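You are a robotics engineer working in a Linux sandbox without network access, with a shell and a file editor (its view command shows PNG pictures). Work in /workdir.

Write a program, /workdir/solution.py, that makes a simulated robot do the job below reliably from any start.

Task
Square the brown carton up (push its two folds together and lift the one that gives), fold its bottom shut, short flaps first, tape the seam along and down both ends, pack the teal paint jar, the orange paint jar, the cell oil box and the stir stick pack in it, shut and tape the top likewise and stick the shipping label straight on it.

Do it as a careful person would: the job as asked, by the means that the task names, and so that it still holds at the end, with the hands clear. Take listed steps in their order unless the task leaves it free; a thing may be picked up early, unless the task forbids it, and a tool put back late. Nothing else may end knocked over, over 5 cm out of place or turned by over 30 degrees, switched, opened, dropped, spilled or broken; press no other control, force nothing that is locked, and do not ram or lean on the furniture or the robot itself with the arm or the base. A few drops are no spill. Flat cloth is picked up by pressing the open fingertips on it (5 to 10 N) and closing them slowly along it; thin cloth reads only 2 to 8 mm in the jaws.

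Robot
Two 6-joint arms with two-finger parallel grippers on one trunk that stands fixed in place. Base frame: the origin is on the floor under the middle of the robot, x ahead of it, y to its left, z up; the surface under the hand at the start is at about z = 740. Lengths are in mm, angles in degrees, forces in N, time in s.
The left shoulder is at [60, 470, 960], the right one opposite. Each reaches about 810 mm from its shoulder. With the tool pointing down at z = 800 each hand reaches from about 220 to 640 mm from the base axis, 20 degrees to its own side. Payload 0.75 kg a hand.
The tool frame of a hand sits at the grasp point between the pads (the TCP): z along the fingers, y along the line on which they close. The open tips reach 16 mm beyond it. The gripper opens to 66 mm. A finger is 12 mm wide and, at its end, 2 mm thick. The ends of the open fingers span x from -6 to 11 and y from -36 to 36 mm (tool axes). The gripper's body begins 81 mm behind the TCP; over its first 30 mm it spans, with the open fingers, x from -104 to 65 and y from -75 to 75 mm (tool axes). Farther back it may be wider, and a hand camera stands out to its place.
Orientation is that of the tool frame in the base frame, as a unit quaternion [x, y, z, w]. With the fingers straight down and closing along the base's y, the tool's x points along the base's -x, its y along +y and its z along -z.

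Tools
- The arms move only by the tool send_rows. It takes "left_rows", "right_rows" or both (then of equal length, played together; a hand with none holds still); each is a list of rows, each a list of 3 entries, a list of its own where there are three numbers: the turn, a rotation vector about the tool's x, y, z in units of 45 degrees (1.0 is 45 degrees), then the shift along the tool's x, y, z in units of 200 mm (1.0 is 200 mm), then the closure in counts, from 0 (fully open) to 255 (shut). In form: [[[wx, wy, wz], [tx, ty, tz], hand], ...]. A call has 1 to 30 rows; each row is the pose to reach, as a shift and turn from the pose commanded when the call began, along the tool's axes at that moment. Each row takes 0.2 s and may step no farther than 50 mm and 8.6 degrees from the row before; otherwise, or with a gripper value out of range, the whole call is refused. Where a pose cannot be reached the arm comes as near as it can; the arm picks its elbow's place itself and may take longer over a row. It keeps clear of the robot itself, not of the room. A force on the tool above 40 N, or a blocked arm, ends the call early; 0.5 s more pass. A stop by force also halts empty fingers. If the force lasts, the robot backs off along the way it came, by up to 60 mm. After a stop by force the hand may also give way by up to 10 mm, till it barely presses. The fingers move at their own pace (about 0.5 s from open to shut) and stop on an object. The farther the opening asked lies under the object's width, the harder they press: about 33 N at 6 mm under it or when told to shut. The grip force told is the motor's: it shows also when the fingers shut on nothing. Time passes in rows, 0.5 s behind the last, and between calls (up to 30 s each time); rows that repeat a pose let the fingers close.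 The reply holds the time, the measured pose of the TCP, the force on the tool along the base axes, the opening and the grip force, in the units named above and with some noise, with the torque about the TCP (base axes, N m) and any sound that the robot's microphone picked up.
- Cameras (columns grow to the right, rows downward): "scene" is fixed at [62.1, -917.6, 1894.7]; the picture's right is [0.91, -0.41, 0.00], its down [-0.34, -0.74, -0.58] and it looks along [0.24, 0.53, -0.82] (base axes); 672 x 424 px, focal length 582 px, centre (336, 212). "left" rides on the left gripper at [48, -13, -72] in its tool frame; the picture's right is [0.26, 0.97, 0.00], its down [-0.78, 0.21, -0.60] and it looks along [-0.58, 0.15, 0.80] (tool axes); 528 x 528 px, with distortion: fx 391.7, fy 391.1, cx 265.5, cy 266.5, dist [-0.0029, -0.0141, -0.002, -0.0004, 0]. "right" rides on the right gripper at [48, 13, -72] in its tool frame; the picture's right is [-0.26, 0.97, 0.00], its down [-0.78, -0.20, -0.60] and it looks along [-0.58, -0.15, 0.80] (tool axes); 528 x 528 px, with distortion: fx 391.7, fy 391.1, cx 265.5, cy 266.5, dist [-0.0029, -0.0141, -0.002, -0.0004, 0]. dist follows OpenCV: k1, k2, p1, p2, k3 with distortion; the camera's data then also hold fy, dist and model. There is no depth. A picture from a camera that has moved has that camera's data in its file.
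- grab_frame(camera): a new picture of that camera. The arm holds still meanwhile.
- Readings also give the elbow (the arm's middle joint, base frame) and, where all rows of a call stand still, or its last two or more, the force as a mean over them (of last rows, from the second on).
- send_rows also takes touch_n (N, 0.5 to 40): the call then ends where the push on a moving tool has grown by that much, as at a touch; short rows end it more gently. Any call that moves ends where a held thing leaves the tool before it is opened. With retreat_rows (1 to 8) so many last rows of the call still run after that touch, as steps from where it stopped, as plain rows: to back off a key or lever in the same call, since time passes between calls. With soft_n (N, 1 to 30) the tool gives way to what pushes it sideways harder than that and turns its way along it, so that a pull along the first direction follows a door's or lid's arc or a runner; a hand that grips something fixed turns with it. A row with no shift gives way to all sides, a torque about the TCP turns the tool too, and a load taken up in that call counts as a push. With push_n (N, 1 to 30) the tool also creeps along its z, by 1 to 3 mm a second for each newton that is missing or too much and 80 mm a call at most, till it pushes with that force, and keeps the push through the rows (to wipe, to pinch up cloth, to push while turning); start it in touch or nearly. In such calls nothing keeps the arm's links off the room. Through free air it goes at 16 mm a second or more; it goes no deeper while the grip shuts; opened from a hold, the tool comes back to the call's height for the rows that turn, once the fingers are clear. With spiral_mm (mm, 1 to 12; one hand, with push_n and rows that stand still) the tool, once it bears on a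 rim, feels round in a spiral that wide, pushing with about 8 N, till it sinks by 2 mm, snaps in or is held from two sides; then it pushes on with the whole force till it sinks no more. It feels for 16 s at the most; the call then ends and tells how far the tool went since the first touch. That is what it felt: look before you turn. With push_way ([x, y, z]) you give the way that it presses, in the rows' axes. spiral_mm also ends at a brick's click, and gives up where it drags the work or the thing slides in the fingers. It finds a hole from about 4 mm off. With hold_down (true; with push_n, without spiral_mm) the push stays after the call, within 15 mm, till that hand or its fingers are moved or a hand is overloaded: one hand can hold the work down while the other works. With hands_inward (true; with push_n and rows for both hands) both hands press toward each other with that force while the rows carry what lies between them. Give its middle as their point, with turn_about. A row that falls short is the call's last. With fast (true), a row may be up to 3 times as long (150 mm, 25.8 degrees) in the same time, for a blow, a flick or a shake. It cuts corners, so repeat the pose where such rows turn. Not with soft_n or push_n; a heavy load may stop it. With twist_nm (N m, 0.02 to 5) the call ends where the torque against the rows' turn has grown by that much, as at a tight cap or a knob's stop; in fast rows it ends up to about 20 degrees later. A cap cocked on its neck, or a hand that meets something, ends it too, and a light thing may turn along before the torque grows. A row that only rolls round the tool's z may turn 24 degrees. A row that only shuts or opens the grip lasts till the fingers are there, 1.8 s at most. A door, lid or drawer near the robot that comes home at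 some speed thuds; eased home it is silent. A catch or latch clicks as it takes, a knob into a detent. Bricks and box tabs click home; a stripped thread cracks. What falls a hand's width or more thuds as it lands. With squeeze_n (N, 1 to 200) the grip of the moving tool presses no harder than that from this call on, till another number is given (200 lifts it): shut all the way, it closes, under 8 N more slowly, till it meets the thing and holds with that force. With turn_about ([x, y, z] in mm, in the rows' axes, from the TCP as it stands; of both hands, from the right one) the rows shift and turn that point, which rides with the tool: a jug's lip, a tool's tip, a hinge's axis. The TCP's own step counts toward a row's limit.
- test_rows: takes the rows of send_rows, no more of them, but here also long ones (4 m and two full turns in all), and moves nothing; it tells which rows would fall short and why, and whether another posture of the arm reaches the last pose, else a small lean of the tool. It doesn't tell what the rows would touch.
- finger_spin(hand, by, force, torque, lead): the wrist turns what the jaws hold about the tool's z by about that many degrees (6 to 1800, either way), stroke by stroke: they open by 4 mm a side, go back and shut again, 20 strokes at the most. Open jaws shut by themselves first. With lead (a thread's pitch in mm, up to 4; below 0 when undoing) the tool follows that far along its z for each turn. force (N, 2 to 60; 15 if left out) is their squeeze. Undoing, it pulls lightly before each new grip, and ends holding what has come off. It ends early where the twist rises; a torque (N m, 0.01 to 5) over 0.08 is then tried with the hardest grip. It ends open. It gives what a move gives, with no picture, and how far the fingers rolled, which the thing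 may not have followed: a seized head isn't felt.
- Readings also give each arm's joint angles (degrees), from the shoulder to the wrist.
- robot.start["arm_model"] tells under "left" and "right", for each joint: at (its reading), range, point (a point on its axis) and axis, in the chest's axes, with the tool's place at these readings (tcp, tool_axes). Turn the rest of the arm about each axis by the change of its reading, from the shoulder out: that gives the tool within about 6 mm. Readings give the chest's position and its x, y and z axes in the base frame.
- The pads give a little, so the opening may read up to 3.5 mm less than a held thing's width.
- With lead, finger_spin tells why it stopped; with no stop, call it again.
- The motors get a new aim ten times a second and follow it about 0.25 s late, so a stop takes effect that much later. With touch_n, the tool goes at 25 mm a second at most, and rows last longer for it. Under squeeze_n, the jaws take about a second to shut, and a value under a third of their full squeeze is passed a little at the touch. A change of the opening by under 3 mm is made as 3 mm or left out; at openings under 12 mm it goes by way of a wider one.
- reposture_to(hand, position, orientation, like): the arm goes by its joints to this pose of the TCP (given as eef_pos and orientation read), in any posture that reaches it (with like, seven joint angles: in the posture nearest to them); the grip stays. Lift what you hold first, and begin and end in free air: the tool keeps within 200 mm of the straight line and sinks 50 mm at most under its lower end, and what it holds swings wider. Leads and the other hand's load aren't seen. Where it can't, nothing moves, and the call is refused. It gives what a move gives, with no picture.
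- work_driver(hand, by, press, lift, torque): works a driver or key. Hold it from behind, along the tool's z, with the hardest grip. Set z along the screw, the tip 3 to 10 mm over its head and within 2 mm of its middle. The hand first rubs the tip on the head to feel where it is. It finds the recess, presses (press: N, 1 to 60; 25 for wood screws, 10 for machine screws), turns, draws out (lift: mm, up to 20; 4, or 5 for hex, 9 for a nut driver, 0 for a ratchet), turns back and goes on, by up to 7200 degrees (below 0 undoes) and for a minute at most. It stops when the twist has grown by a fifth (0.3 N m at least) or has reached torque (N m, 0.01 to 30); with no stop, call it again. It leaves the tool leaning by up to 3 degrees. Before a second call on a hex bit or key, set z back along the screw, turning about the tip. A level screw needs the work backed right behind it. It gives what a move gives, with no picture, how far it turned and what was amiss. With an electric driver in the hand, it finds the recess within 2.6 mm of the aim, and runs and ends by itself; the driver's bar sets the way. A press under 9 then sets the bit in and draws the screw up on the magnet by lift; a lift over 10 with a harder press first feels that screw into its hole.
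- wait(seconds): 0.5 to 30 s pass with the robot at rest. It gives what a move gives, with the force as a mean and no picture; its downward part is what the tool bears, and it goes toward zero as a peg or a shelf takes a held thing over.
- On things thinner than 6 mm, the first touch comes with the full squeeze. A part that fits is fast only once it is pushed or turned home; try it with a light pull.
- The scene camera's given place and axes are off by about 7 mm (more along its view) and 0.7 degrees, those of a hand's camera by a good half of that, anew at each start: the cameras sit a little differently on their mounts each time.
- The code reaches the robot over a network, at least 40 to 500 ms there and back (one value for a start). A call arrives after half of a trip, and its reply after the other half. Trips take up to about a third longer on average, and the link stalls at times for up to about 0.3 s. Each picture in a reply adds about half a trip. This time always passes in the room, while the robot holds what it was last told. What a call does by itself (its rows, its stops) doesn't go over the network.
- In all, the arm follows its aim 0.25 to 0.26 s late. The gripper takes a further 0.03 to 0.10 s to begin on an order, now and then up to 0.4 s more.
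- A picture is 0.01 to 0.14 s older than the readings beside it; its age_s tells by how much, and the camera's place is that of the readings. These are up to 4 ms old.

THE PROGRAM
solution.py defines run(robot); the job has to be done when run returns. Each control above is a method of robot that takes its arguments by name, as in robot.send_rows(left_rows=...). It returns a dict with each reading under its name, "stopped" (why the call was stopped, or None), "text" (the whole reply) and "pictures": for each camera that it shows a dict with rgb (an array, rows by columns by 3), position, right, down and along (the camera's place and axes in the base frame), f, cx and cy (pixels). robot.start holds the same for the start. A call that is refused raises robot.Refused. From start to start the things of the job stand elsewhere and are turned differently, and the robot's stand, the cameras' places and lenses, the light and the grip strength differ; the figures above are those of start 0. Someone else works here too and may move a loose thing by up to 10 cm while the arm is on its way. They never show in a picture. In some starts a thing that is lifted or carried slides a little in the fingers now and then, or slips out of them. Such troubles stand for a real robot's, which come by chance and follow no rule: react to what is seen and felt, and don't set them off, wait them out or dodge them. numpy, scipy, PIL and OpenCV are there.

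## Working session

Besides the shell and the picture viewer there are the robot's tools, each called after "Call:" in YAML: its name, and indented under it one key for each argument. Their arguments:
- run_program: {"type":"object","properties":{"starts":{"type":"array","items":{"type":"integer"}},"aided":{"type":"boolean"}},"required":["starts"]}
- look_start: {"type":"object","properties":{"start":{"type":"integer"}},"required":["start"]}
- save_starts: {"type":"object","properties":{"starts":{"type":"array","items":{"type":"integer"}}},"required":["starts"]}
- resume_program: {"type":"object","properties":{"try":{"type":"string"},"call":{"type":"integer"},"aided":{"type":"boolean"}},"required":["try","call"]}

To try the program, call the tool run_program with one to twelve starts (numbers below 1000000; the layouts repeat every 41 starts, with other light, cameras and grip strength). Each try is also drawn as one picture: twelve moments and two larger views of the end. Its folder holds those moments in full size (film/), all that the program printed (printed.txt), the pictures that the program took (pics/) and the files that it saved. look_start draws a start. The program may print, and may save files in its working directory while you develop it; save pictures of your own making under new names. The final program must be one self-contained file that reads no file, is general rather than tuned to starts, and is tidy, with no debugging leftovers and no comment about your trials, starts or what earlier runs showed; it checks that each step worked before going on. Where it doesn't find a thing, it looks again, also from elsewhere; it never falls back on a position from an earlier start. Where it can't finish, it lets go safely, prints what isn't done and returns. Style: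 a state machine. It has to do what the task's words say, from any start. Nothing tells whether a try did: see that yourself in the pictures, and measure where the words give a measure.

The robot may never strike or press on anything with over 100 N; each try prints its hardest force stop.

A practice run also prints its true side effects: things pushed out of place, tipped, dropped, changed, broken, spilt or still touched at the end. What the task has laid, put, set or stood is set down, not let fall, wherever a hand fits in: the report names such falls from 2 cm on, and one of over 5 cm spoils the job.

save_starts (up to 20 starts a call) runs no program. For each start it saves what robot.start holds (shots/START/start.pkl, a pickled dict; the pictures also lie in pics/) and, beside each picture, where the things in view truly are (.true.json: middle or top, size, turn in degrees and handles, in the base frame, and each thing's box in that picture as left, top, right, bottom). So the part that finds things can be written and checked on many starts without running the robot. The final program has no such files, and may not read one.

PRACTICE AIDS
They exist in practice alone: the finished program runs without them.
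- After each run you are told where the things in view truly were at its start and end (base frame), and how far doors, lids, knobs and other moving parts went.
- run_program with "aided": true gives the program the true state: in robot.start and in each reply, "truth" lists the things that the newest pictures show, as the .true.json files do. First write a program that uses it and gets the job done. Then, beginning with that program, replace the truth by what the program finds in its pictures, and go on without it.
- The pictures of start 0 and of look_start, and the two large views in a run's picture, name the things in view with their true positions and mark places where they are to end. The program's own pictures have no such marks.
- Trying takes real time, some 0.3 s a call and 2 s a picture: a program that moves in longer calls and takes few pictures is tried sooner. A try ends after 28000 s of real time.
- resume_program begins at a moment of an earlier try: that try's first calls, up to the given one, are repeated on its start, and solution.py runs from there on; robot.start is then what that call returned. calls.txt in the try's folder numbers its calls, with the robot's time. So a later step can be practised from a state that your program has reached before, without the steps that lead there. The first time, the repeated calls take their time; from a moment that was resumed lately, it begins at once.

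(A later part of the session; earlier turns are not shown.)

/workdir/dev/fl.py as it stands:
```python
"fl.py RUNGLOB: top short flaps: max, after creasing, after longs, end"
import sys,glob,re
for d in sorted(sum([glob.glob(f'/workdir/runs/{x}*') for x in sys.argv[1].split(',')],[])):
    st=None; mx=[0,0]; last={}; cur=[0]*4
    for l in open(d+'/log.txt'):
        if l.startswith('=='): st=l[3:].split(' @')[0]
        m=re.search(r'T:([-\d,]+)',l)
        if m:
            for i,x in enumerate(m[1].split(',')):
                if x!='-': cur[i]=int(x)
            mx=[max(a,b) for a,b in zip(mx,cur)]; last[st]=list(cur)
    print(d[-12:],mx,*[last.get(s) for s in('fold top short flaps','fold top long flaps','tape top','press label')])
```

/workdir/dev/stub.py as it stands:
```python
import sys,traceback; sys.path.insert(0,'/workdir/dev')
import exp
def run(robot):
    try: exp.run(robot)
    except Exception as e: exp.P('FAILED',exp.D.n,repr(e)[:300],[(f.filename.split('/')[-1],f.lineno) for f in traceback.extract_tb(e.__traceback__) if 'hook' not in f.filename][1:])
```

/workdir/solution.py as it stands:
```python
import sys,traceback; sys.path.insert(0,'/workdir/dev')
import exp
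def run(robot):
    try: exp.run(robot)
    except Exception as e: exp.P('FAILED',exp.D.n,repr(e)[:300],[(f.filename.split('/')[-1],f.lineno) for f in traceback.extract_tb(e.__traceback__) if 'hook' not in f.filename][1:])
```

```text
truly, parts that move: brown carton left bottom flap turns from 90 (shut) to 0 (open) degrees: 0 at the start, 0 to 166.2 on the way, 89.7 at the end; brown carton front bottom flap turns from 90 (shut) to 0 (open) degrees: 0 at the start, -2.1 to 90.7 on the way, 90 at the end; brown carton left wall turns from 90 (shut) to 0 (open) degrees: 2 at the start, 2 to 135 on the way, 89.5 at the end; brown carton left top flap turns from 90 (shut) to 0 (open) degrees: 0 at the start, 0 to 159.5 on the way, 95.8 at the end; brown carton back bottom flap turns from 90 (shut) to 0 (open) degrees: 0 at the start, -17.2 to 90.7 on the way, 90 at the end; brown carton front top flap turns from 90 (shut) to 0 (open) degrees: 0 at the start, -1.8 to 90.8 on the way, 90.7 at the end; brown carton right bottom flap turns from 90 (shut) to 0 (open) degrees: -0 at the start, -0 to 168.2 on the way, 89.7 at the end; brown carton right wall turns from 90 (shut) to 0 (open) degrees: 2 at the start, 2 to 135 on the way, 89.5 at the end

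start 131: the program ran to its end; ended at 1595 s after 898 calls; force stops 0; side effects: none; picture: runs/136_start131/film.png
truly, at the start (base frame, mm): brown carton middle [380.0, -189.0, 742.0], turned -86.0 degrees; teal paint jar middle [333.0, 196.0, 769.0], turned -9.0 degrees; brown carton inside top [336.0, -193.0, 818.0], turned -86.0 degrees; orange paint jar middle [432.0, 180.0, 769.0], turned -9.0 degrees; cell oil box middle [303.0, 100.0, 766.0], turned -9.0 degrees; stir stick pack middle [404.0, 84.0, 761.0], turned -9.0 degrees; shipping label middle [554.0, 53.0, 815.0], turned -90.0 degrees; brown carton left wall middle [378.0, -159.0, 748.0], turned to 2.0 degrees (shut 90.0, open 0.0); brown carton left bottom flap middle [293.0, -166.0, 748.0], turned to 0.0 degrees (shut 90.0, open 0.0); brown carton front bottom flap middle [292.0, -196.0, 742.0], turned to 0.0 degrees (shut 90.0, open 0.0); brown carton left top flap middle [462.0, -152.0, 748.0], turned to 0.0 degrees (shut 90.0, open 0.0); brown carton front top flap middle [469.0, -182.0, 742.0], turned to 0.0 degrees (shut 90.0, open 0.0); order board middle [374.0, 134.0, 744.0], turned -9.0 degrees; brown carton back wall middle [392.0, -339.0, 751.0], turned to 178.0 degrees (shut 90.0, open 0.0); brown carton back bottom flap middle [303.0, -346.0, 751.0], turned to 0.0 degrees (shut 90.0, open 0.0); brown carton back top flap middle [480.0, -332.0, 751.0], turned to 0.0 degrees (shut 90.0, open 0.0)
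truly, at the end (base frame, mm): brown carton middle [404.0, -99.0, 792.0], turned -37.0 degrees; shipping label middle [376.0, -137.0, 845.0], turned -130.0 degrees; red tape gun middle [444.0, -568.0, 777.0], turned 3.0 degrees; brown carton right top flap middle [414.0, -203.0, 838.0], turned to 92.4 degrees (shut 90.0, open 0.0); brown carton back top flap middle [338.0, -194.0, 843.0], turned to 90.3 degrees (shut 90.0, open 0.0); tape gun board middle [440.0, -577.0, 744.0], turned -90.0 degrees; brown carton back wall middle [315.0, -224.0, 792.0], turned to 91.5 degrees (shut 90.0, open 0.0); brown carton front top flap middle [381.0, -129.0, 843.0], turned to 90.5 degrees (shut 90.0, open 0.0)
truly, parts that move: brown carton left wall turns from 90 (shut) to 0 (open) degrees: 2 at the start, 2 to 135 on the way, 88.5 at the end; brown carton left bottom flap turns from 90 (shut) to 0 (open) degrees: 0 at the start, 0 to 160 on the way, 89.7 at the end; brown carton front bottom flap turns from 90 (shut) to 0 (open) degrees: 0 at the start, -3 to 90.6 on the way, 90 at the end; brown carton left top flap turns from 90 (shut) to 0 (open) degrees: 0 at the start, 0 to 161.9 on the way, 93.5 at the end; brown carton front top flap turns from 90 (shut) to 0 (open) degrees: 0 at the start, -3 to 90.5 on the way, 90.5 at the end; brown carton back wall turns from 90 (shut) to 0 (open) degrees: 178 at the start, 45 to 178 on the way, 91.5 at the end; brown carton back bottom flap turns from 90 (shut) to 0 (open) degrees: 0 at the start, -18.2 to 90.7 on the way, 90 at the end; brown carton back top flap turns from 90 (shut) to 0 (open) degrees: 0 at the start, -1.8 to 90.4 on the way, 90.3 at the end

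start 132: the program ran to its end; ended at 1682 s after 931 calls; force stops 0; side effects: none; picture: runs/136_start132/film.png
truly, at the start (base frame, mm): brown carton middle [395.0, -256.0, 742.0], turned -62.0 degrees; teal paint jar middle [428.0, -37.0, 769.0], turned -177.0 degrees; brown carton inside top [356.0, -277.0, 818.0], turned -62.0 degrees; orange paint jar middle [328.0, -43.0, 769.0], turned -177.0 degrees; cell oil box middle [437.0, 64.0, 766.0], turned -177.0 degrees; stir stick pack middle [335.0, 58.0, 761.0], turned -177.0 degrees; shipping label middle [548.0, 16.0, 815.0], turned -82.0 degrees; brown carton back wall middle [466.0, -388.0, 751.0], turned to 178.0 degrees (shut 90.0, open 0.0); brown carton back bottom flap middle [388.0, -430.0, 751.0], turned to 0.0 degrees (shut 90.0, open 0.0); brown carton right wall middle [481.0, -414.0, 744.0], turned to 2.0 degrees (shut 90.0, open 0.0); brown carton right bottom flap middle [406.0, -455.0, 744.0], turned to -0.0 degrees (shut 90.0, open 0.0); brown carton front bottom flap middle [317.0, -298.0, 742.0], turned to 0.0 degrees (shut 90.0, open 0.0); brown carton back top flap middle [545.0, -346.0, 751.0], turned to 0.0 degrees (shut 90.0, open 0.0); brown carton left wall middle [381.0, -229.0, 748.0], turned to 2.0 degrees (shut 90.0, open 0.0); brown carton left bottom flap middle [306.0, -269.0, 748.0], turned to 0.0 degrees (shut 90.0, open 0.0); brown carton front top flap middle [474.0, -214.0, 742.0], turned to 0.0 degrees (shut 90.0, open 0.0)
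truly, at the end (base frame, mm): brown carton middle [407.0, -176.0, 792.0], turned -36.0 degrees; shipping label middle [383.0, -208.0, 845.0], turned -124.0 degrees; brown carton back top flap middle [341.0, -271.0, 843.0], turned to 90.5 degrees (shut 90.0, open 0.0); brown carton right top flap middle [418.0, -279.0, 837.0], turned to 93.9 degrees (shut 90.0, open 0.0); brown carton back wall middle [319.0, -302.0, 792.0], turned to 90.8 degrees (shut 90.0, open 0.0); brown carton right wall middle [449.0, -301.0, 792.0], turned to 89.2 degrees (shut 90.0, open 0.0); brown carton front top flap middle [385.0, -207.0, 843.0], turned to 90.6 degrees (shut 90.0, open 0.0); brown carton left top flap middle [307.0, -198.0, 836.0], turned to 94.7 degrees (shut 90.0, open 0.0); red tape gun middle [468.0, -656.0, 777.0], turned -4.0 degrees; tape gun board middle [460.0, -666.0, 744.0], turned -97.0 degrees
truly, parts that move: brown carton back wall turns from 90 (shut) to 0 (open) degrees: 178 at the start, 45 to 178 on the way, 90.8 at the end; brown carton back bottom flap turns from 90 (shut) to 0 (open) degrees: 0 at the start, -18.1 to 90.7 on the way, 90 at the end; brown carton right wall turns from 90 (shut) to 0 (open) degrees: 2 at the start, 2 to 135 on the way, 89.2 at the end; brown carton right bottom flap turns from 90 (shut) to 0 (open) degrees: -0 at the start, -0 to 168.1 on the way, 89.7 at the end; brown carton front bottom flap turns from 90 (shut) to 0 (open) degrees: 0 at the start, -2 to 90.6 on the way, 90 at the end; brown carton back top flap turns from 90 (shut) to 0 (open) degrees: 0 at the start, -1.2 to 90.6 on the way, 90.5 at the end; brown carton left wall turns from 90 (shut) to 0 (open) degrees: 2 at the start, 2 to 135 on the way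, 89.2 at the end; brown carton left bottom flap turns from 90 (shut) to 0 (open) degrees: 0 at the start, 0 to 157.8 on the way, 89.7 at the end

start 133: the program ran to its end; ended at 1691 s after 987 calls; force stops 0; side effects: none; picture: runs/136_start133/film.png
truly, at the start (base frame, mm): brown carton middle [395.0, -99.0, 742.0], turned -103.0 degrees; teal paint jar middle [437.0, 214.0, 769.0], turned -93.0 degrees; brown carton inside top [351.0, -89.0, 818.0], turned -103.0 degrees; orange paint jar middle [432.0, 114.0, 769.0], turned -93.0 degrees; cell oil box middle [338.0, 233.0, 766.0], turned -93.0 degrees; stir stick pack middle [333.0, 131.0, 761.0], turned -93.0 degrees; shipping label middle [546.0, 94.0, 815.0], turned -105.0 degrees; brown carton front bottom flap middle [308.0, -80.0, 742.0], turned to 0.0 degrees (shut 90.0, open 0.0); brown carton left bottom flap middle [318.0, -51.0, 748.0], turned to 0.0 degrees (shut 90.0, open 0.0); brown carton back bottom flap middle [275.0, -226.0, 751.0], turned to 0.0 degrees (shut 90.0, open 0.0); brown carton left wall middle [401.0, -70.0, 748.0], turned to 2.0 degrees (shut 90.0, open 0.0); brown carton back wall middle [362.0, -245.0, 751.0], turned to 178.0 degrees (shut 90.0, open 0.0); order board middle [380.0, 166.0, 744.0], turned -93.0 degrees; brown carton left top flap middle [484.0, -88.0, 748.0], turned to 0.0 degrees (shut 90.0, open 0.0); brown carton front top flap middle [481.0, -118.0, 742.0], turned to 0.0 degrees (shut 90.0, open 0.0); brown carton back top flap middle [449.0, -265.0, 751.0], turned to 0.0 degrees (shut 90.0, open 0.0)
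truly, at the end (base frame, mm): brown carton middle [404.0, -102.0, 792.0], turned -38.0 degrees; shipping label middle [376.0, -136.0, 845.0], turned -130.0 degrees; red tape gun middle [433.0, -504.0, 777.0], turned 12.0 degrees; tape gun board middle [429.0, -511.0, 744.0], turned -81.0 degrees; brown carton back top flap middle [334.0, -194.0, 843.0], turned to 90.5 degrees (shut 90.0, open 0.0); brown carton back wall middle [311.0, -224.0, 792.0], turned to 90.7 degrees (shut 90.0, open 0.0); brown carton front top flap middle [380.0, -132.0, 843.0], turned to 90.5 degrees (shut 90.0, open 0.0)
truly, parts that move: brown carton front bottom flap turns from 90 (shut) to 0 (open) degrees: 0 at the start, -3.5 to 90.6 on the way, 90 at the end; brown carton left bottom flap turns from 90 (shut) to 0 (open) degrees: 0 at the start, 0 to 156.1 on the way, 89.7 at the end; brown carton back bottom flap turns from 90 (shut) to 0 (open) degrees: 0 at the start, -14.8 to 90.7 on the way, 90 at the end; brown carton left wall turns from 90 (shut) to 0 (open) degrees: 2 at the start, 2 to 135 on the way, 89.3 at the end; brown carton back wall turns from 90 (shut) to 0 (open) degrees: 178 at the start, 45 to 178 on the way, 90.7 at the end; brown carton left top flap turns from 90 (shut) to 0 (open) degrees: 0 at the start, 0 to 161.3 on the way, 94.1 at the end; brown carton front top flap turns from 90 (shut) to 0 (open) degrees: 0 at the start, -1.9 to 90.6 on the way, 90.5 at the end; brown carton back top flap turns from 90 (shut) to 0 (open) degrees: 0 at the start, -1.5 to 90.6 on the way, 90.5 at the end

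start 134: the program ran to its end; ended at 1838 s after 968 calls; force stops 0; side effects: none; picture: runs/136_start134/film.png
truly, at the start (base frame, mm): brown carton middle [384.0, -130.0, 742.0], turned -94.0 degrees; teal paint jar middle [420.0, 173.0, 769.0], turned -90.0 degrees; brown carton inside top [339.0, -127.0, 818.0], turned -94.0 degrees; orange paint jar middle [420.0, 73.0, 769.0], turned -90.0 degrees; cell oil box middle [320.0, 188.0, 766.0], turned -90.0 degrees; stir stick pack middle [320.0, 85.0, 761.0], turned -90.0 degrees; shipping label middle [554.0, 53.0, 815.0], turned -90.0 degrees; brown carton left bottom flap middle [301.0, -94.0, 748.0], turned to 0.0 degrees (shut 90.0, open 0.0); brown carton left wall middle [386.0, -100.0, 748.0], turned to 2.0 degrees (shut 90.0, open 0.0); brown carton front bottom flap middle [295.0, -124.0, 742.0], turned to 0.0 degrees (shut 90.0, open 0.0); brown carton left top flap middle [471.0, -105.0, 748.0], turned to 0.0 degrees (shut 90.0, open 0.0); brown carton front top flap middle [473.0, -136.0, 742.0], turned to 0.0 degrees (shut 90.0, open 0.0); brown carton back bottom flap middle [285.0, -273.0, 751.0], turned to 0.0 degrees (shut 90.0, open 0.0); brown carton back wall middle [374.0, -279.0, 751.0], turned to 178.0 degrees (shut 90.0, open 0.0); brown carton right bottom flap middle [287.0, -304.0, 744.0], turned to -0.0 degrees (shut 90.0, open 0.0); brown carton right wall middle [372.0, -310.0, 744.0], turned to 2.0 degrees (shut 90.0, open 0.0)
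truly, at the end (base frame, mm): brown carton middle [407.0, -101.0, 792.0], turned -38.0 degrees; shipping label middle [381.0, -136.0, 845.0], turned -130.0 degrees; red tape gun middle [441.0, -572.0, 777.0], turned 3.0 degrees; brown carton right top flap middle [414.0, -205.0, 836.0], turned to 94.4 degrees (shut 90.0, open 0.0); brown carton back top flap middle [338.0, -193.0, 843.0], turned to 90.5 degrees (shut 90.0, open 0.0); tape gun board middle [440.0, -577.0, 744.0], turned -90.0 degrees; brown carton back wall middle [314.0, -223.0, 792.0], turned to 91.1 degrees (shut 90.0, open 0.0); brown carton right wall middle [445.0, -228.0, 792.0], turned to 88.9 degrees (shut 90.0, open 0.0); brown carton front top flap middle [383.0, -131.0, 843.0], turned to 90.5 degrees (shut 90.0, open 0.0)
truly, parts that move: brown carton left bottom flap turns from 90 (shut) to 0 (open) degrees: 0 at the start, 0 to 158.5 on the way, 89.7 at the end; brown carton left wall turns from 90 (shut) to 0 (open) degrees: 2 at the start, 2 to 135 on the way, 88.9 at the end; brown carton front bottom flap turns from 90 (shut) to 0 (open) degrees: 0 at the start, -2.1 to 90.5 on the way, 90 at the end; brown carton left top flap turns from 90 (shut) to 0 (open) degrees: 0 at the start, 0 to 156.9 on the way, 94.2 at the end; brown carton front top flap turns from 90 (shut) to 0 (open) degrees: 0 at the start, -1.5 to 90.7 on the way, 90.5 at the end; brown carton back bottom flap turns from 90 (shut) to 0 (open) degrees: 0 at the start, -19.5 to 90.6 on the way, 90 at the end; brown carton back wall turns from 90 (shut) to 0 (open) degrees: 178 at the start, 45 to 178 on the way, 91.1 at the end; brown carton right bottom flap turns from 90 (shut) to 0 (open) degrees: -0 at the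 start, -0 to 167.4 on the way, 89.7 at the end

start 135: the program ran to its end; ended at 1898 s after 963 calls; force stops 0; side effects: none; picture: runs/136_start135/film.png
truly, at the start (base frame, mm): brown carton middle [348.0, -226.0, 742.0], turned -88.0 degrees; teal paint jar middle [386.0, -53.0, 769.0], turned 173.0 degrees; brown carton inside top [304.0, -227.0, 818.0], turned -88.0 degrees; orange paint jar middle [287.0, -40.0, 769.0], turned 173.0 degrees; cell oil box middle [413.0, 45.0, 766.0], turned 173.0 degrees; stir stick pack middle [311.0, 57.0, 761.0], turned 173.0 degrees; shipping label middle [544.0, -8.0, 815.0], turned -74.0 degrees; brown carton back top flap middle [441.0, -373.0, 751.0], turned to 0.0 degrees (shut 90.0, open 0.0); order board middle [343.0, 8.0, 744.0], turned 173.0 degrees; brown carton back wall middle [352.0, -376.0, 751.0], turned to 178.0 degrees (shut 90.0, open 0.0); brown carton front top flap middle [437.0, -224.0, 742.0], turned to 0.0 degrees (shut 90.0, open 0.0); brown carton left top flap middle [433.0, -194.0, 748.0], turned to 0.0 degrees (shut 90.0, open 0.0); brown carton back bottom flap middle [264.0, -378.0, 751.0], turned to 0.0 degrees (shut 90.0, open 0.0); brown carton left wall middle [348.0, -196.0, 748.0], turned to 2.0 degrees (shut 90.0, open 0.0); brown carton left bottom flap middle [263.0, -198.0, 748.0], turned to 0.0 degrees (shut 90.0, open 0.0); brown carton front bottom flap middle [260.0, -228.0, 742.0], turned to 0.0 degrees (shut 90.0, open 0.0)
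truly, at the end (base frame, mm): brown carton middle [408.0, -188.0, 792.0], turned -40.0 degrees; shipping label middle [384.0, -223.0, 845.0], turned -133.0 degrees; brown carton right top flap middle [413.0, -295.0, 837.0], turned to 93.7 degrees (shut 90.0, open 0.0); brown carton back top flap middle [339.0, -281.0, 843.0], turned to 90.4 degrees (shut 90.0, open 0.0); brown carton back wall middle [314.0, -310.0, 792.0], turned to 92.6 degrees (shut 90.0, open 0.0); brown carton front top flap middle [384.0, -217.0, 843.0], turned to 90.3 degrees (shut 90.0, open 0.0); brown carton left top flap middle [310.0, -204.0, 839.0], turned to 90.5 degrees (shut 90.0, open 0.0); red tape gun middle [447.0, -702.0, 777.0], turned 22.0 degrees; tape gun board middle [457.0, -671.0, 744.0], turned -77.0 degrees
truly, parts that move: brown carton back top flap turns from 90 (shut) to 0 (open) degrees: 0 at the start, -1.4 to 90.4 on the way, 90.4 at the end; brown carton back wall turns from 90 (shut) to 0 (open) degrees: 178 at the start, 45 to 178 on the way, 92.6 at the end; brown carton front top flap turns from 90 (shut) to 0 (open) degrees: 0 at the start, -1.6 to 90.4 on the way, 90.3 at the end; brown carton left top flap turns from 90 (shut) to 0 (open) degrees: 0 at the start, 0 to 158.4 on the way, 90.5 at the end; brown carton back bottom flap turns from 90 (shut) to 0 (open) degrees: 0 at the start, -14.4 to 90.4 on the way, 90 at the end; brown carton left wall turns from 90 (shut) to 0 (open) degrees: 2 at the start, 2 to 135 on the way, 87.4 at the end; brown carton left bottom flap turns from 90 (shut) to 0 (open) degrees: 0 at the start, 0 to 161.1 on the way, 89.7 at the end; brown carton front bottom flap turns from 90 (shut) to 0 (open) degrees: 0 at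 the start, -2 to 90.4 on the way, 90 at the end
```

```bash
cd /workdir; grep -E 'TROUBLE|FAILED|SHORT|thud|STOPPED' runs/136*/log.txt | cut -c15-200; python3 dev/p.py 136 | cut -c1-220; python3 dev/fl.py 136
```

```text
124/log.txt:    STOPPED 88 stopped in row 2 (left hand): the force on the tool passed its limit at 53 N (the readings are from 
124/log.txt:! TROUBLE 90 clear space: stopped in row 2 (left hand): the force on the tool passed its limit at 53 N (the readings are from after the stop); the commanded pose is now the m
127/log.txt:! TROUBLE 241 fold bottom short flaps: a short flap does not go in far enough ['72:103', '72:84', '00:25']
127/log.txt:! TROUBLE 840 tape top: the gun is caught ['74:166', '74:131', '74:88', '00:25']
127/log.txt:! TROUBLE 893 tape top: the gun is caught ['74:166', '74:131', '74:88', '00:25']
130/log.txt:! TROUBLE 388 pack teal jar: the teal paint jar seems to have moved ['76:194', '76:154', '76:108', '65:113']
130/log.txt:! TROUBLE 833 stick label: the carton is not to be seen ['78:117', '78:83', '65:126', '65:95']
131/log.txt:! TROUBLE 554 pack stir sticks: the stir stick pack seems to have moved ['76:194', '76:154', '76:108', '65:113']
133/log.txt:! TROUBLE 605 pack stir sticks: the stir stick pack seems to have moved ['76:195', '76:181', '76:108', '65:113']
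134/log.txt:! TROUBLE 526 pack cell oil: the cell oil box seems to have moved ['76:195', '76:181', '76:108', '65:113']
135/log.txt:    STOPPED 306 stopped in row 9 (right hand): the held thing left the tool; the commanded pose is now the measured 
135/log.txt:! TROUBLE 308 tape bottom: stopped in row 9 (right hand): the held thing left the tool; the commanded pose is now the measured one ['74:165', '74:48', '20:107', '20:103']
135/log.txt:    STOPPED 763 stopped in row 10 (right hand): the held thing left the tool; the commanded pose is now the measured
135/log.txt:! TROUBLE 765 tape top: stopped in row 10 (right hand): the held thing left the tool; the commanded pose is now the measured one ['74:165', '74:48', '20:107', '20:103']
123 t[-16 46 3 6] o[-12 -29 3 5] c[-4 -34 46 5 1] s[42 17 8 1 -2] est[-1 1]
124 t[-19 46 3 8] o[-15 -32 3 9] c[-3 -35 45 9 0] s[40 19 9 1 -1] est[-1 0]
125 t[-17 46 2 6] o[-22 -27 2 7] c[-3 -34 44 7 1] s[43 20 7 0 -1] est[-1 2]
126 t[-16 44 3 6] o[-14 -29 3 5] c[-4 -32 45 5 0] s[42 18 7 0 0] est[-2 2]
127 t[-14 45 2 7] o[-14 -26 2 9] c[-5 -34 45 7 -1] s[42 18 9 2 -1] est[-1 1]
129 t[-16 46 3 6] o[-15 -28 3 6] c[-5 -34 45 6 -1] s[41 21 8 0 -1] est[-1 1]
130 t[-18 46 3 8] o[-14 -27 3 6] c[-5 -31 45 6 0] s[42 18 9 1 -1] est[-3 5]
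131 t[-17 46 2 7] o[-13 -25 3 5] c[-5 -32 45 5 0] s[42 18 8 0 -1] est[-1 0]
132 t[-16 44 3 6] o[-16 -29 3 6] c[-5 -33 45 6 0] s[44 17 8 1 -1] est[0 -1]
133 t[-16 44 3 6] o[-15 -27 3 6] c[-6 -30 46 5 0] s[42 18 8 0 -2] est[0 0]
134 t[-18 43 3 6] o[-15 -25 3 5] c[-6 -31 45 5 2] s[40 18 7 0 1] est[-1 1]
135 t[-19 45 2 7] o[-13 -29 3 5] c[-5 -36 45 5 1] s[42 20 7 0 -1] est[-1 1]
136_start123 [159, 164] [90, 92, 0, 0] [90, 91, 53, 48] [93, 92, 90, 90] [92, 91, 90, 90]
136_start124 [160, 167] [92, 96, 0, 0] [92, 96, 53, 49] [100, 99, 91, 90] [98, 98, 90, 90]
136_start125 [159, 165] [88, 92, 0, 0] [88, 92, 53, 48] [94, 92, 90, 90] [92, 92, 90, 90]
136_start126 [160, 167] [90, 93, 0, 0] [90, 93, 53, 48] [92, 93, 90, 90] [91, 93, 90, 90]
136_start127 [161, 161] [92, 93, 0, 0] [92, 93, 53, 48] [93, 93, 90, 90] [92, 93, 90, 90]
136_start129 [160, 164] [89, 92, 0, 0] [89, 92, 53, 48] [94, 93, 90, 90] [93, 93, 90, 90]
136_start130 [159, 165] [90, 95, 0, 0] [90, 95, 53, 48] [96, 96, 90, 90] [95, 95, 90, 90]
136_start131 [161, 162] [91, 92, 0, -1] [91, 92, 53, 48] [94, 92, 90, 90] [93, 92, 90, 90]
136_start132 [161, 166] [90, 93, 0, 0] [90, 93, 53, 48] [96, 94, 90, 90] [95, 93, 90, 90]
136_start133 [161, 165] [91, 92, 0, 0] [91, 92, 53, 47] [95, 93, 90, 90] [94, 93, 90, 90]
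136_start134 [156, 165] [90, 94, 0, 0] [90, 94, 53, 47] [95, 94, 90, 90] [94, 94, 90, 90]
136_start135 [158, 165] [90, 93, 0, 0] [90, 93, 53, 48] [90, 93, 90, 90] [90, 93, 90, 90]
```

```bash
cd /workdir; ls; ls runs | tail -30; wc -l src/*.py; cat dev/exp.py; cat dev/build.sh
```

```text
dev
pics
runs
shots
solution.py
src
src_ctx10
src_ctx11
src_ctx12
src_ctx13
src_ctx14
src_ctx15
src_ctx9
start0
129_start96
129_start98
130_start105
131_start105
132_start117
132_start121
133_start117
133_start119
133_start121
133_start122
133_start128
133_start140
133_start143
133_start147
133_start150
133_start161
134_start150
135_start121
136_start123
136_start124
136_start125
136_start126
136_start127
136_start129
136_start130
136_start131
136_start132
136_start133
136_start134
136_start135
   143 src/00_head.py
   191 src/10_arm.py
   181 src/20_rig.py
    73 src/25_route.py
   246 src/30_calib.py
   215 src/40_vision.py
   115 src/50_model.py
   169 src/65_job.py
   176 src/68_room.py
   179 src/70_erect.py
   203 src/72_flaps.py
   171 src/74_tape.py
   196 src/76_pack.py
   134 src/78_label.py
    76 src/90_main.py
  2468 total
from hook import *
FIRST=None; LAST=None
def run(robot):
    j=begin(robot); D.top=True; D.tries=5
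    steps(j,FIRST or getattr(j,'state','calibrate'),LAST)
#!/bin/bash
# build.sh final|dev
cd /workdir
if [ "$1" = final ]; then python3 - <<'P'
import glob
open('/workdir/solution.py','w').write('\n\n\n'.join(open(f).read().strip('\n') for f in sorted(glob.glob('/workdir/src/*.py')))+'\n')
P
python3 -m pyflakes solution.py 2>/dev/null; python3 -c "import solution"; wc solution.py; else cp dev/stub.py solution.py; fi
```

```bash
cd /workdir; cat src/78_label.py; cat src/90_main.py; ls runs/136_start130; grep -n '==\|TROUBLE' runs/136_start130/log.txt | tail -20
```

```text
# ---------------------------------------------------------------- the label

LABEL_LINE = 32         # beside the seam, on the far flap
PINCH = 48              # from the label's middle to where it is pinched

# Which hand takes the label and which one helps, how far the fingers point off
# the label's length, and a place for the carton that suits both hands.
Pinch = namedtuple("Pinch", "arm helper off place")


def peeling(job, pinch):
    """The way to the end that stands out from the feeder, and up with it."""
    label = frame(job.seen[LABEL.name], LABEL_HEIGHT)
    bite = label.then(Pose(vec(-PINCH, 0, 1),
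                           aim(pinch.off, 22 + pinch.off / 10, -90)))
    return [bite.backed(8).shifted(label.R @ (-back, 0, up)) for back, up in (
        (35, 60), (30, 0), (0, 0), (10, 25), (30, 115))]


def laying(box, pinch):
    """The way that lets the label's free end touch the carton first and then
    lays the rest down taut."""
    side, off = pinch.arm.side, pinch.off
    return [Pose(box.at(side * (slack - PINCH), LABEL_LINE, h),
                 rot_z(azimuth(side * box.along)) @ rot_y(20)
                 @ rot_x(-lean * off) @ aim(off, 0, -90)).backed(8)
            for slack, h, lean in ((15, 85, 0), (15, 50, 0), (8, 35, .05),
                                   (3, 21, .13), (0, 8, .2))]


def tacking(box, pinch):
    """The helper's options to come down on the label's free end."""
    point = box.at(41 * pinch.arm.side, LABEL_LINE + 18, 0)
    az = azimuth(point - pinch.helper.shoulder)
    return [[press.backed(50).raised(50), press.raised(15), press]
            for dip in (80, 65, 40, 33) for press in [tips_at(point, aim(az, dip))]]


def best_pinch(job):
    def merit(pinch):
        box = pinch.place
        poses = peeling(job, pinch) + laying(box, pinch)
        return min(ease(pinch.arm, poses), ease(pinch.helper, *tacking(box, pinch)),
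                   8, box.block.clearance(poses[1].at(BODY_POINTS)) / 4)

    left, right = job.rig.arms
    return max((Pinch(arm, helper, off, Box(x, y, SEAM, ON_BOTTOM))
                for arm, helper, x, ys in (
                    (left, right, job.spot[0], (-160, -220)),
                    (right, left, max(job.spot[0] - 40, 350), (-275, -290)))
                for y in ys for off in (-20, -10, -30, -40)), key=merit)


def take_label(job, pinch):
    rig, arm = job.rig, pinch.arm
    job.find_again(LABEL, arm, distance=300)
    poses = peeling(job, pinch)
    require(job.box.block.clearance(poses[1].at(BODY_POINTS)) > 5,
            "the carton is in the way of the label")
    arm.grip = closure(24)
    job.enter(arm, poses + laying(job.box, pinch))
    above = arm.goal
    job.confirm(LABEL, arm, None, within=8)
    rig.reach(arm, poses[1], mm=15)
    rig.go(arm, poses[2], mm=8, relax=False)
    job.grasp(arm, above)
    rig.go(arm, poses[3], mm=5)
    rig.go(arm, poses[4], mm=10)
    rig.reach(arm, laying(job.box, pinch)[0], mm=20)
    require(fit(LABEL, job.seen[LABEL.name], [rig.look()], 8, 99).quality < .6,
            "the label has stayed on its feeder")


def lay_label(job, pinch):
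    """Lay the label down. It clings to the lower finger, so the helper holds it
    on the carton while that finger is drawn out."""
    rig, arm, helper = job.rig, pinch.arm, pinch.helper
    try:
        job.confirm_box()
    except Trouble:
        job.find_box(None)
        rig.reach(arm, laying(job.box, pinch)[0], mm=20)
    box = job.box
    tack, posture = choose(helper, tacking(box, pinch))
    rig.go(arm, laying(box, pinch)[1:], mm=5, relax=False)
    del job.taken[arm]
    helper.grip = SHUT
    job.swing(helper, posture)
    rig.go(helper, tack[1], mm=20)
    rig.go(helper, tack[2], mm=5, push={helper: -9 * UP})
    rig.grip(arm, closure(10))
    clear = arm.target.shifted(-26 * arm.side * box.along + 3 * UP)
    rig.go(arm, [clear, clear.backed(30).raised(50)], mm=8)
    rig.go(helper, tack[1::-1], mm=15)
    job.park(arm)


def find_label(job):
    """The pose of the label on the carton."""
    job.park(job.left)
    job.find_box(job.right)
    box = job.box
    guess = *box.at(0, LABEL_LINE, 0)[:2], box.seam
    label = frame(job.locate(STUCK, guess, job.right, distance=300), box.top - TABLE)
    require(box.block.clearance(label.p - 20 * UP) < -15,
            "the label is not on the carton")
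    return label


def stick_label(job):
    pinch = best_pinch(job)
    place_box(job, pinch.place, 16, 10)
    job.park(pinch.helper)
    take_label(job, pinch)
    lay_label(job, pinch)
    find_label(job)


def press_label(job):
    """Press the label on from end to end, and see that it is straight."""
    rig, right = job.rig, job.right
    label = find_label(job)
    right.grip = closure(40)
    for pose in job.enter(right, *[
            [label.then(tips_at(vec(s, 0, 14), aim(0, 88, roll)))
             for s in range(-48, 49, 16)] for roll in (0, 180)]):
        rig.go(right, pose, mm=12)
        rig.go(right, pose.raised(-14), mm=5, push={right: -10 * UP})
        rig.go(right, pose, mm=8)
    rig.go(right, right.target.raised(50))
    require(abs(wrap(azimuth(find_label(job).R[:, 0]) - job.box.seam)) < 8,
            "the label is not straight")


# ---------------------------------------------------------------- the states

def let_go(job):
    """Put back what the hands hold and take them clear of the work."""
    rig = job.rig
    job.taken = {arm: taken for arm, taken in job.taken.items()
                 if arm.gap > taken.gap / 2 - 2}
    for arm in rig.arms:
        if arm not in job.taken:
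            arm.carry()
            with suppress(Trouble):
                rig.grip(arm, closure(arm.gap + 12), relax=True, squeeze_n=200)
    for arm in (job.right, job.left):
        steep = arm.target.R[2, 2] < -.8
        with suppress(Trouble):
            if arm.tips[2] < TABLE + 270 and not steep:
                rig.go(arm, arm.target.backed(45), mm=15)
        with suppress(Trouble):
            while headroom(arm, arm.goal, job.heaps) < 10:
                rig.go(arm, arm.target.raised(50), mm=15)
        with suppress(Trouble):
            if arm in job.taken:
                job.put_back(arm)
            job.park(arm)


# What a state does, the next state, and the state to go on from after trouble.
State = namedtuple("State", "action then retry", defaults=[None])
STATES = {
    "calibrate": State(lambda job: calibrate(job.rig), "survey"),
    "survey": State(survey, "clear space"),
    "clear space": State(clear_space, "bring carton"),
    "bring carton": State(bring_flat, "square up"),
    "square up": State(open_carton, "stand up", "bring carton"),
    "stand up": State(stand_carton, "fold bottom short flaps"),
    "fold bottom short flaps": State(fold_shorts, "fold bottom long flaps"),
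    "fold bottom long flaps": State(fold_longs, "tape bottom"),
    "tape bottom": State(tape, "turn over"),
    "turn over": State(turn_over, "pack teal jar"),
    "pack teal jar": State(partial(pack, good=GOODS[0]), "pack orange jar"),
    "pack orange jar": State(partial(pack, good=GOODS[1]), "pack cell oil"),
    "pack cell oil": State(partial(pack, good=GOODS[2]), "pack stir sticks"),
    "pack stir sticks": State(partial(pack, good=GOODS[3]), "fold top short flaps"),
    "fold top short flaps": State(fold_shorts, "fold top long flaps"),
    "fold top long flaps": State(fold_longs, "tape top"),
    "tape top": State(tape, "stick label"),
    "stick label": State(stick_label, "press label"),
    "press label": State(press_label, "restore board"),
    "restore board": State(restore_board, None)}
ATTEMPTS = 6


def step(job, name, troubles):
    """Work one state. Returns the next one, or None at the end."""
    state = STATES[name]
    try:
        state.action(job)
        return state.then
    except Trouble as trouble:
        print(f"{name}: {trouble}")
    troubles[name] += 1
    if troubles[name] < ATTEMPTS:
        let_go(job)
        return state.retry or name
    print("not done:", ", ".join(list(STATES)[list(STATES).index(name):]))
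    return None


def run(robot):
    job, troubles = Job(robot), Counter()
    name = "calibrate"
    while name:
        name = step(job, name, troubles)
    let_go(job)
L003_scene.pkl
L003_scene.png
L005_scene.pkl
L005_scene.png
L007_left.pkl
L007_left.png
L009_left.pkl
L009_left.png
L011_left.pkl
L011_left.png
L013_left.pkl
L013_left.png
L015_left.pkl
L015_left.png
L017_left.pkl
L017_left.png
L019_left.pkl
L019_left.png
L021_left.pkl
L021_left.png
L023_left.pkl
L023_left.png
L025_left.pkl
L025_left.png
L027_left.pkl
L027_left.png
L029_left.pkl
L029_left.png
L031_left.pkl
L031_left.png
L034_left.pkl
L034_left.png
L036_left.pkl
L036_left.png
L039_right.pkl
L039_right.png
L041_right.pkl
L041_right.png
L043_right.pkl
L043_right.png
L045_right.pkl
L045_right.png
L047_right.pkl
L047_right.png
L049_right.pkl
L049_right.png
L051_right.pkl
L051_right.png
L054_right.pkl
L054_right.png
L056_right.pkl
L056_right.png
L058_right.pkl
L058_right.png
L060_right.pkl
L060_right.png
L062_right.pkl
L062_right.png
L064_right.pkl
L064_right.png
L066_right.pkl
L066_right.png
L068_right.pkl
L068_right.png
L074_left.pkl
L074_left.png
L076_left.pkl
L076_left.png
L079_right.pkl
L079_right.png
L081_right.pkl
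L081_right.png
L083_right.pkl
L083_right.png
L085_scene.pkl
L085_scene.png
L087_left.pkl
L087_left.png
L089_right.pkl
L089_right.png
L090_scene.pkl
L090_scene.png
L093_left.pkl
L093_left.png
L094_right.pkl
L094_right.png
L095_scene.pkl
L095_scene.png
L129_left.pkl
L129_left.png
L131_right.pkl
L131_right.png
L132_scene.pkl
L132_scene.png
L134_left.pkl
L134_left.png
L136_right.pkl
L136_right.png
L137_scene.pkl
L137_scene.png
L140_right.pkl
L140_right.png
L141_scene.pkl
L141_scene.png
L150_left.pkl
L150_left.png
L152_right.pkl
L152_right.png
L153_scene.pkl
L153_scene.png
L155_left.pkl
L155_left.png
L156_scene.pkl
L156_scene.png
L182_right.pkl
L182_right.png
L183_scene.pkl
L183_scene.png
L230_left.pkl
L230_left.png
L232_right.pkl
L232_right.png
L233_scene.pkl
L233_scene.png
L236_left.pkl
L236_left.png
L237_right.pkl
L237_right.png
L238_scene.pkl
L238_scene.png
L252_left.pkl
L252_left.png
L254_right.pkl
L254_right.png
L255_scene.pkl
L255_scene.png
L257_left.pkl
L257_left.png
L259_right.pkl
L259_right.png
L260_scene.pkl
L260_scene.png
L262_right.pkl
L262_right.png
L263_scene.pkl
L263_scene.png
L266_right.pkl
L266_right.png
L278_left.pkl
L278_left.png
L279_left.pkl
L279_left.png
L280_scene.pkl
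L280_scene.png
L331_left.pkl
L331_left.png
L334_right.pkl
L334_right.png
L335_scene.pkl
L335_scene.png
L337_left.pkl
L337_left.png
L339_right.pkl
L339_right.png
L341_left.pkl
L341_left.png
L343_right.pkl
L343_right.png
L344_scene.pkl
L344_scene.png
L347_left.pkl
L347_left.png
L348_right.pkl
L348_right.png
L349_scene.pkl
L349_scene.png
L369_left.pkl
L369_left.png
L372_right.pkl
L372_right.png
L373_scene.pkl
L373_scene.png
L375_left.pkl
L375_left.png
L376_scene.pkl
L376_scene.png
L378_left.pkl
L378_left.png
L380_right.pkl
L380_right.png
L381_scene.pkl
L381_scene.png
L383_left.pkl
L383_left.png
L384_scene.pkl
L384_scene.png
L388_left.pkl
L388_left.png
L394_right.pkl
L394_right.png
L396_left.pkl
L396_left.png
L397_scene.pkl
L397_scene.png
L399_left.pkl
L399_left.png
L401_right.pkl
L401_right.png
L402_scene.pkl
L402_scene.png
L404_left.pkl
L404_left.png
L405_scene.pkl
L405_scene.png
L408_left.pkl
L408_left.png
L425_right.pkl
L425_right.png
L426_scene.pkl
L426_scene.png
L429_right.pkl
L429_right.png
L444_right.pkl
L444_right.png
L446_left.pkl
L446_left.png
L447_scene.pkl
L447_scene.png
L449_left.pkl
L449_left.png
L451_right.pkl
L451_right.png
L452_scene.pkl
L452_scene.png
L454_left.pkl
L454_left.png
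L455_scene.pkl
L455_scene.png
L459_left.pkl
L459_left.png
L476_right.pkl
L476_right.png
L477_scene.pkl
L477_scene.png
L480_right.pkl
L480_right.png
L496_right.pkl
L496_right.png
L498_left.pkl
L498_left.png
L499_scene.pkl
L499_scene.png
L501_left.pkl
L501_left.png
L503_right.pkl
L503_right.png
L504_scene.pkl
L504_scene.png
L506_left.pkl
L506_left.png
L507_scene.pkl
L507_scene.png
L510_left.pkl
L510_left.png
L527_right.pkl
L527_right.png
L528_scene.pkl
L528_scene.png
L532_right.pkl
L532_right.png
L548_right.pkl
L548_right.png
L550_left.pkl
L550_left.png
L551_scene.pkl
L551_scene.png
L553_left.pkl
L553_left.png
L555_right.pkl
L555_right.png
L556_scene.pkl
L556_scene.png
L558_left.pkl
L558_left.png
L559_scene.pkl
L559_scene.png
L562_left.pkl
L562_left.png
L579_right.pkl
L579_right.png
L580_scene.pkl
L580_scene.png
L584_right.pkl
L584_right.png
L599_right.pkl
L599_right.png
L601_left.pkl
L601_left.png
L603_right.pkl
L603_right.png
L604_scene.pkl
L604_scene.png
L607_left.pkl
L607_left.png
L608_scene.pkl
L608_scene.png
L634_right.pkl
L634_right.png
L635_scene.pkl
L635_scene.png
L683_right.pkl
L683_right.png
L685_left.pkl
L685_left.png
L687_right.pkl
L687_right.png
L688_scene.pkl
L688_scene.png
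L691_left.pkl
L691_left.png
L692_right.pkl
L692_right.png
L693_scene.pkl
L693_scene.png
L708_left.pkl
L708_left.png
L710_right.pkl
L710_right.png
L711_scene.pkl
L711_scene.png
L713_left.pkl
L713_left.png
L715_right.pkl
L715_right.png
L716_scene.pkl
L716_scene.png
L718_right.pkl
L718_right.png
L719_scene.pkl
L719_scene.png
L722_right.pkl
L722_right.png
L735_left.pkl
L735_left.png
L736_left.pkl
L736_left.png
L737_scene.pkl
L737_scene.png
L788_left.pkl
L788_left.png
L791_right.pkl
L791_right.png
L792_scene.pkl
L792_scene.png
L794_left.pkl
L794_left.png
L796_right.pkl
L796_right.png
L798_left.pkl
L798_left.png
L800_right.pkl
L800_right.png
L801_scene.pkl
L801_scene.png
L811_left.pkl
L811_left.png
L813_right.pkl
L813_right.png
L814_scene.pkl
L814_scene.png
L817_left.pkl
L817_left.png
L818_scene.pkl
L818_scene.png
L820_left.pkl
L820_left.png
L821_scene.pkl
L821_scene.png
L830_scene.pkl
L830_scene.png
L831_scene.pkl
L831_scene.png
L832_scene.pkl
L832_scene.png
L833_scene.pkl
L833_scene.png
L843_left.pkl
L843_left.png
L845_right.pkl
L845_right.png
L846_scene.pkl
L846_scene.png
L849_left.pkl
L849_left.png
L850_scene.pkl
L850_scene.png
L852_left.pkl
L852_left.png
L853_scene.pkl
L853_scene.png
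L862_scene.pkl
L862_scene.png
L863_scene.pkl
L863_scene.png
L873_right.pkl
L873_right.png
L874_scene.pkl
L874_scene.png
L876_right.pkl
L876_right.png
L877_scene.pkl
L877_scene.png
L879_right.pkl
L879_right.png
L880_scene.pkl
L880_scene.png
L882_right.pkl
L882_right.png
L883_scene.pkl
L883_scene.png
L908_right.pkl
L908_right.png
L909_scene.pkl
L909_scene.png
L911_right.pkl
L911_right.png
L912_scene.pkl
L912_scene.png
L914_left.pkl
L914_left.png
L915_scene.pkl
L915_scene.png
calls.txt
film
film.png
log.txt
pics
printed.txt
solution.py
states.bin
50:== square up @88
89:== stand up @130
103:== fold bottom short flaps @148
179:== fold bottom long flaps @228
201:== tape bottom @253
291:== turn over @338
318:== pack teal jar @371
330:! TROUBLE 388 pack teal jar: the teal paint jar seems to have moved ['76:194', '76:154', '76:108', '65:113']
337:== pack teal jar @393
383:== pack orange jar @443
430:== pack cell oil @495
477:== pack stir sticks @547
524:== fold top short flaps @598
604:== fold top long flaps @682
627:== tape top @709
721:== stick label @795
751:! TROUBLE 833 stick label: the carton is not to be seen ['78:117', '78:83', '65:126', '65:95']
760:== stick label @841
790:== press label @875
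822:== restore board @910
```

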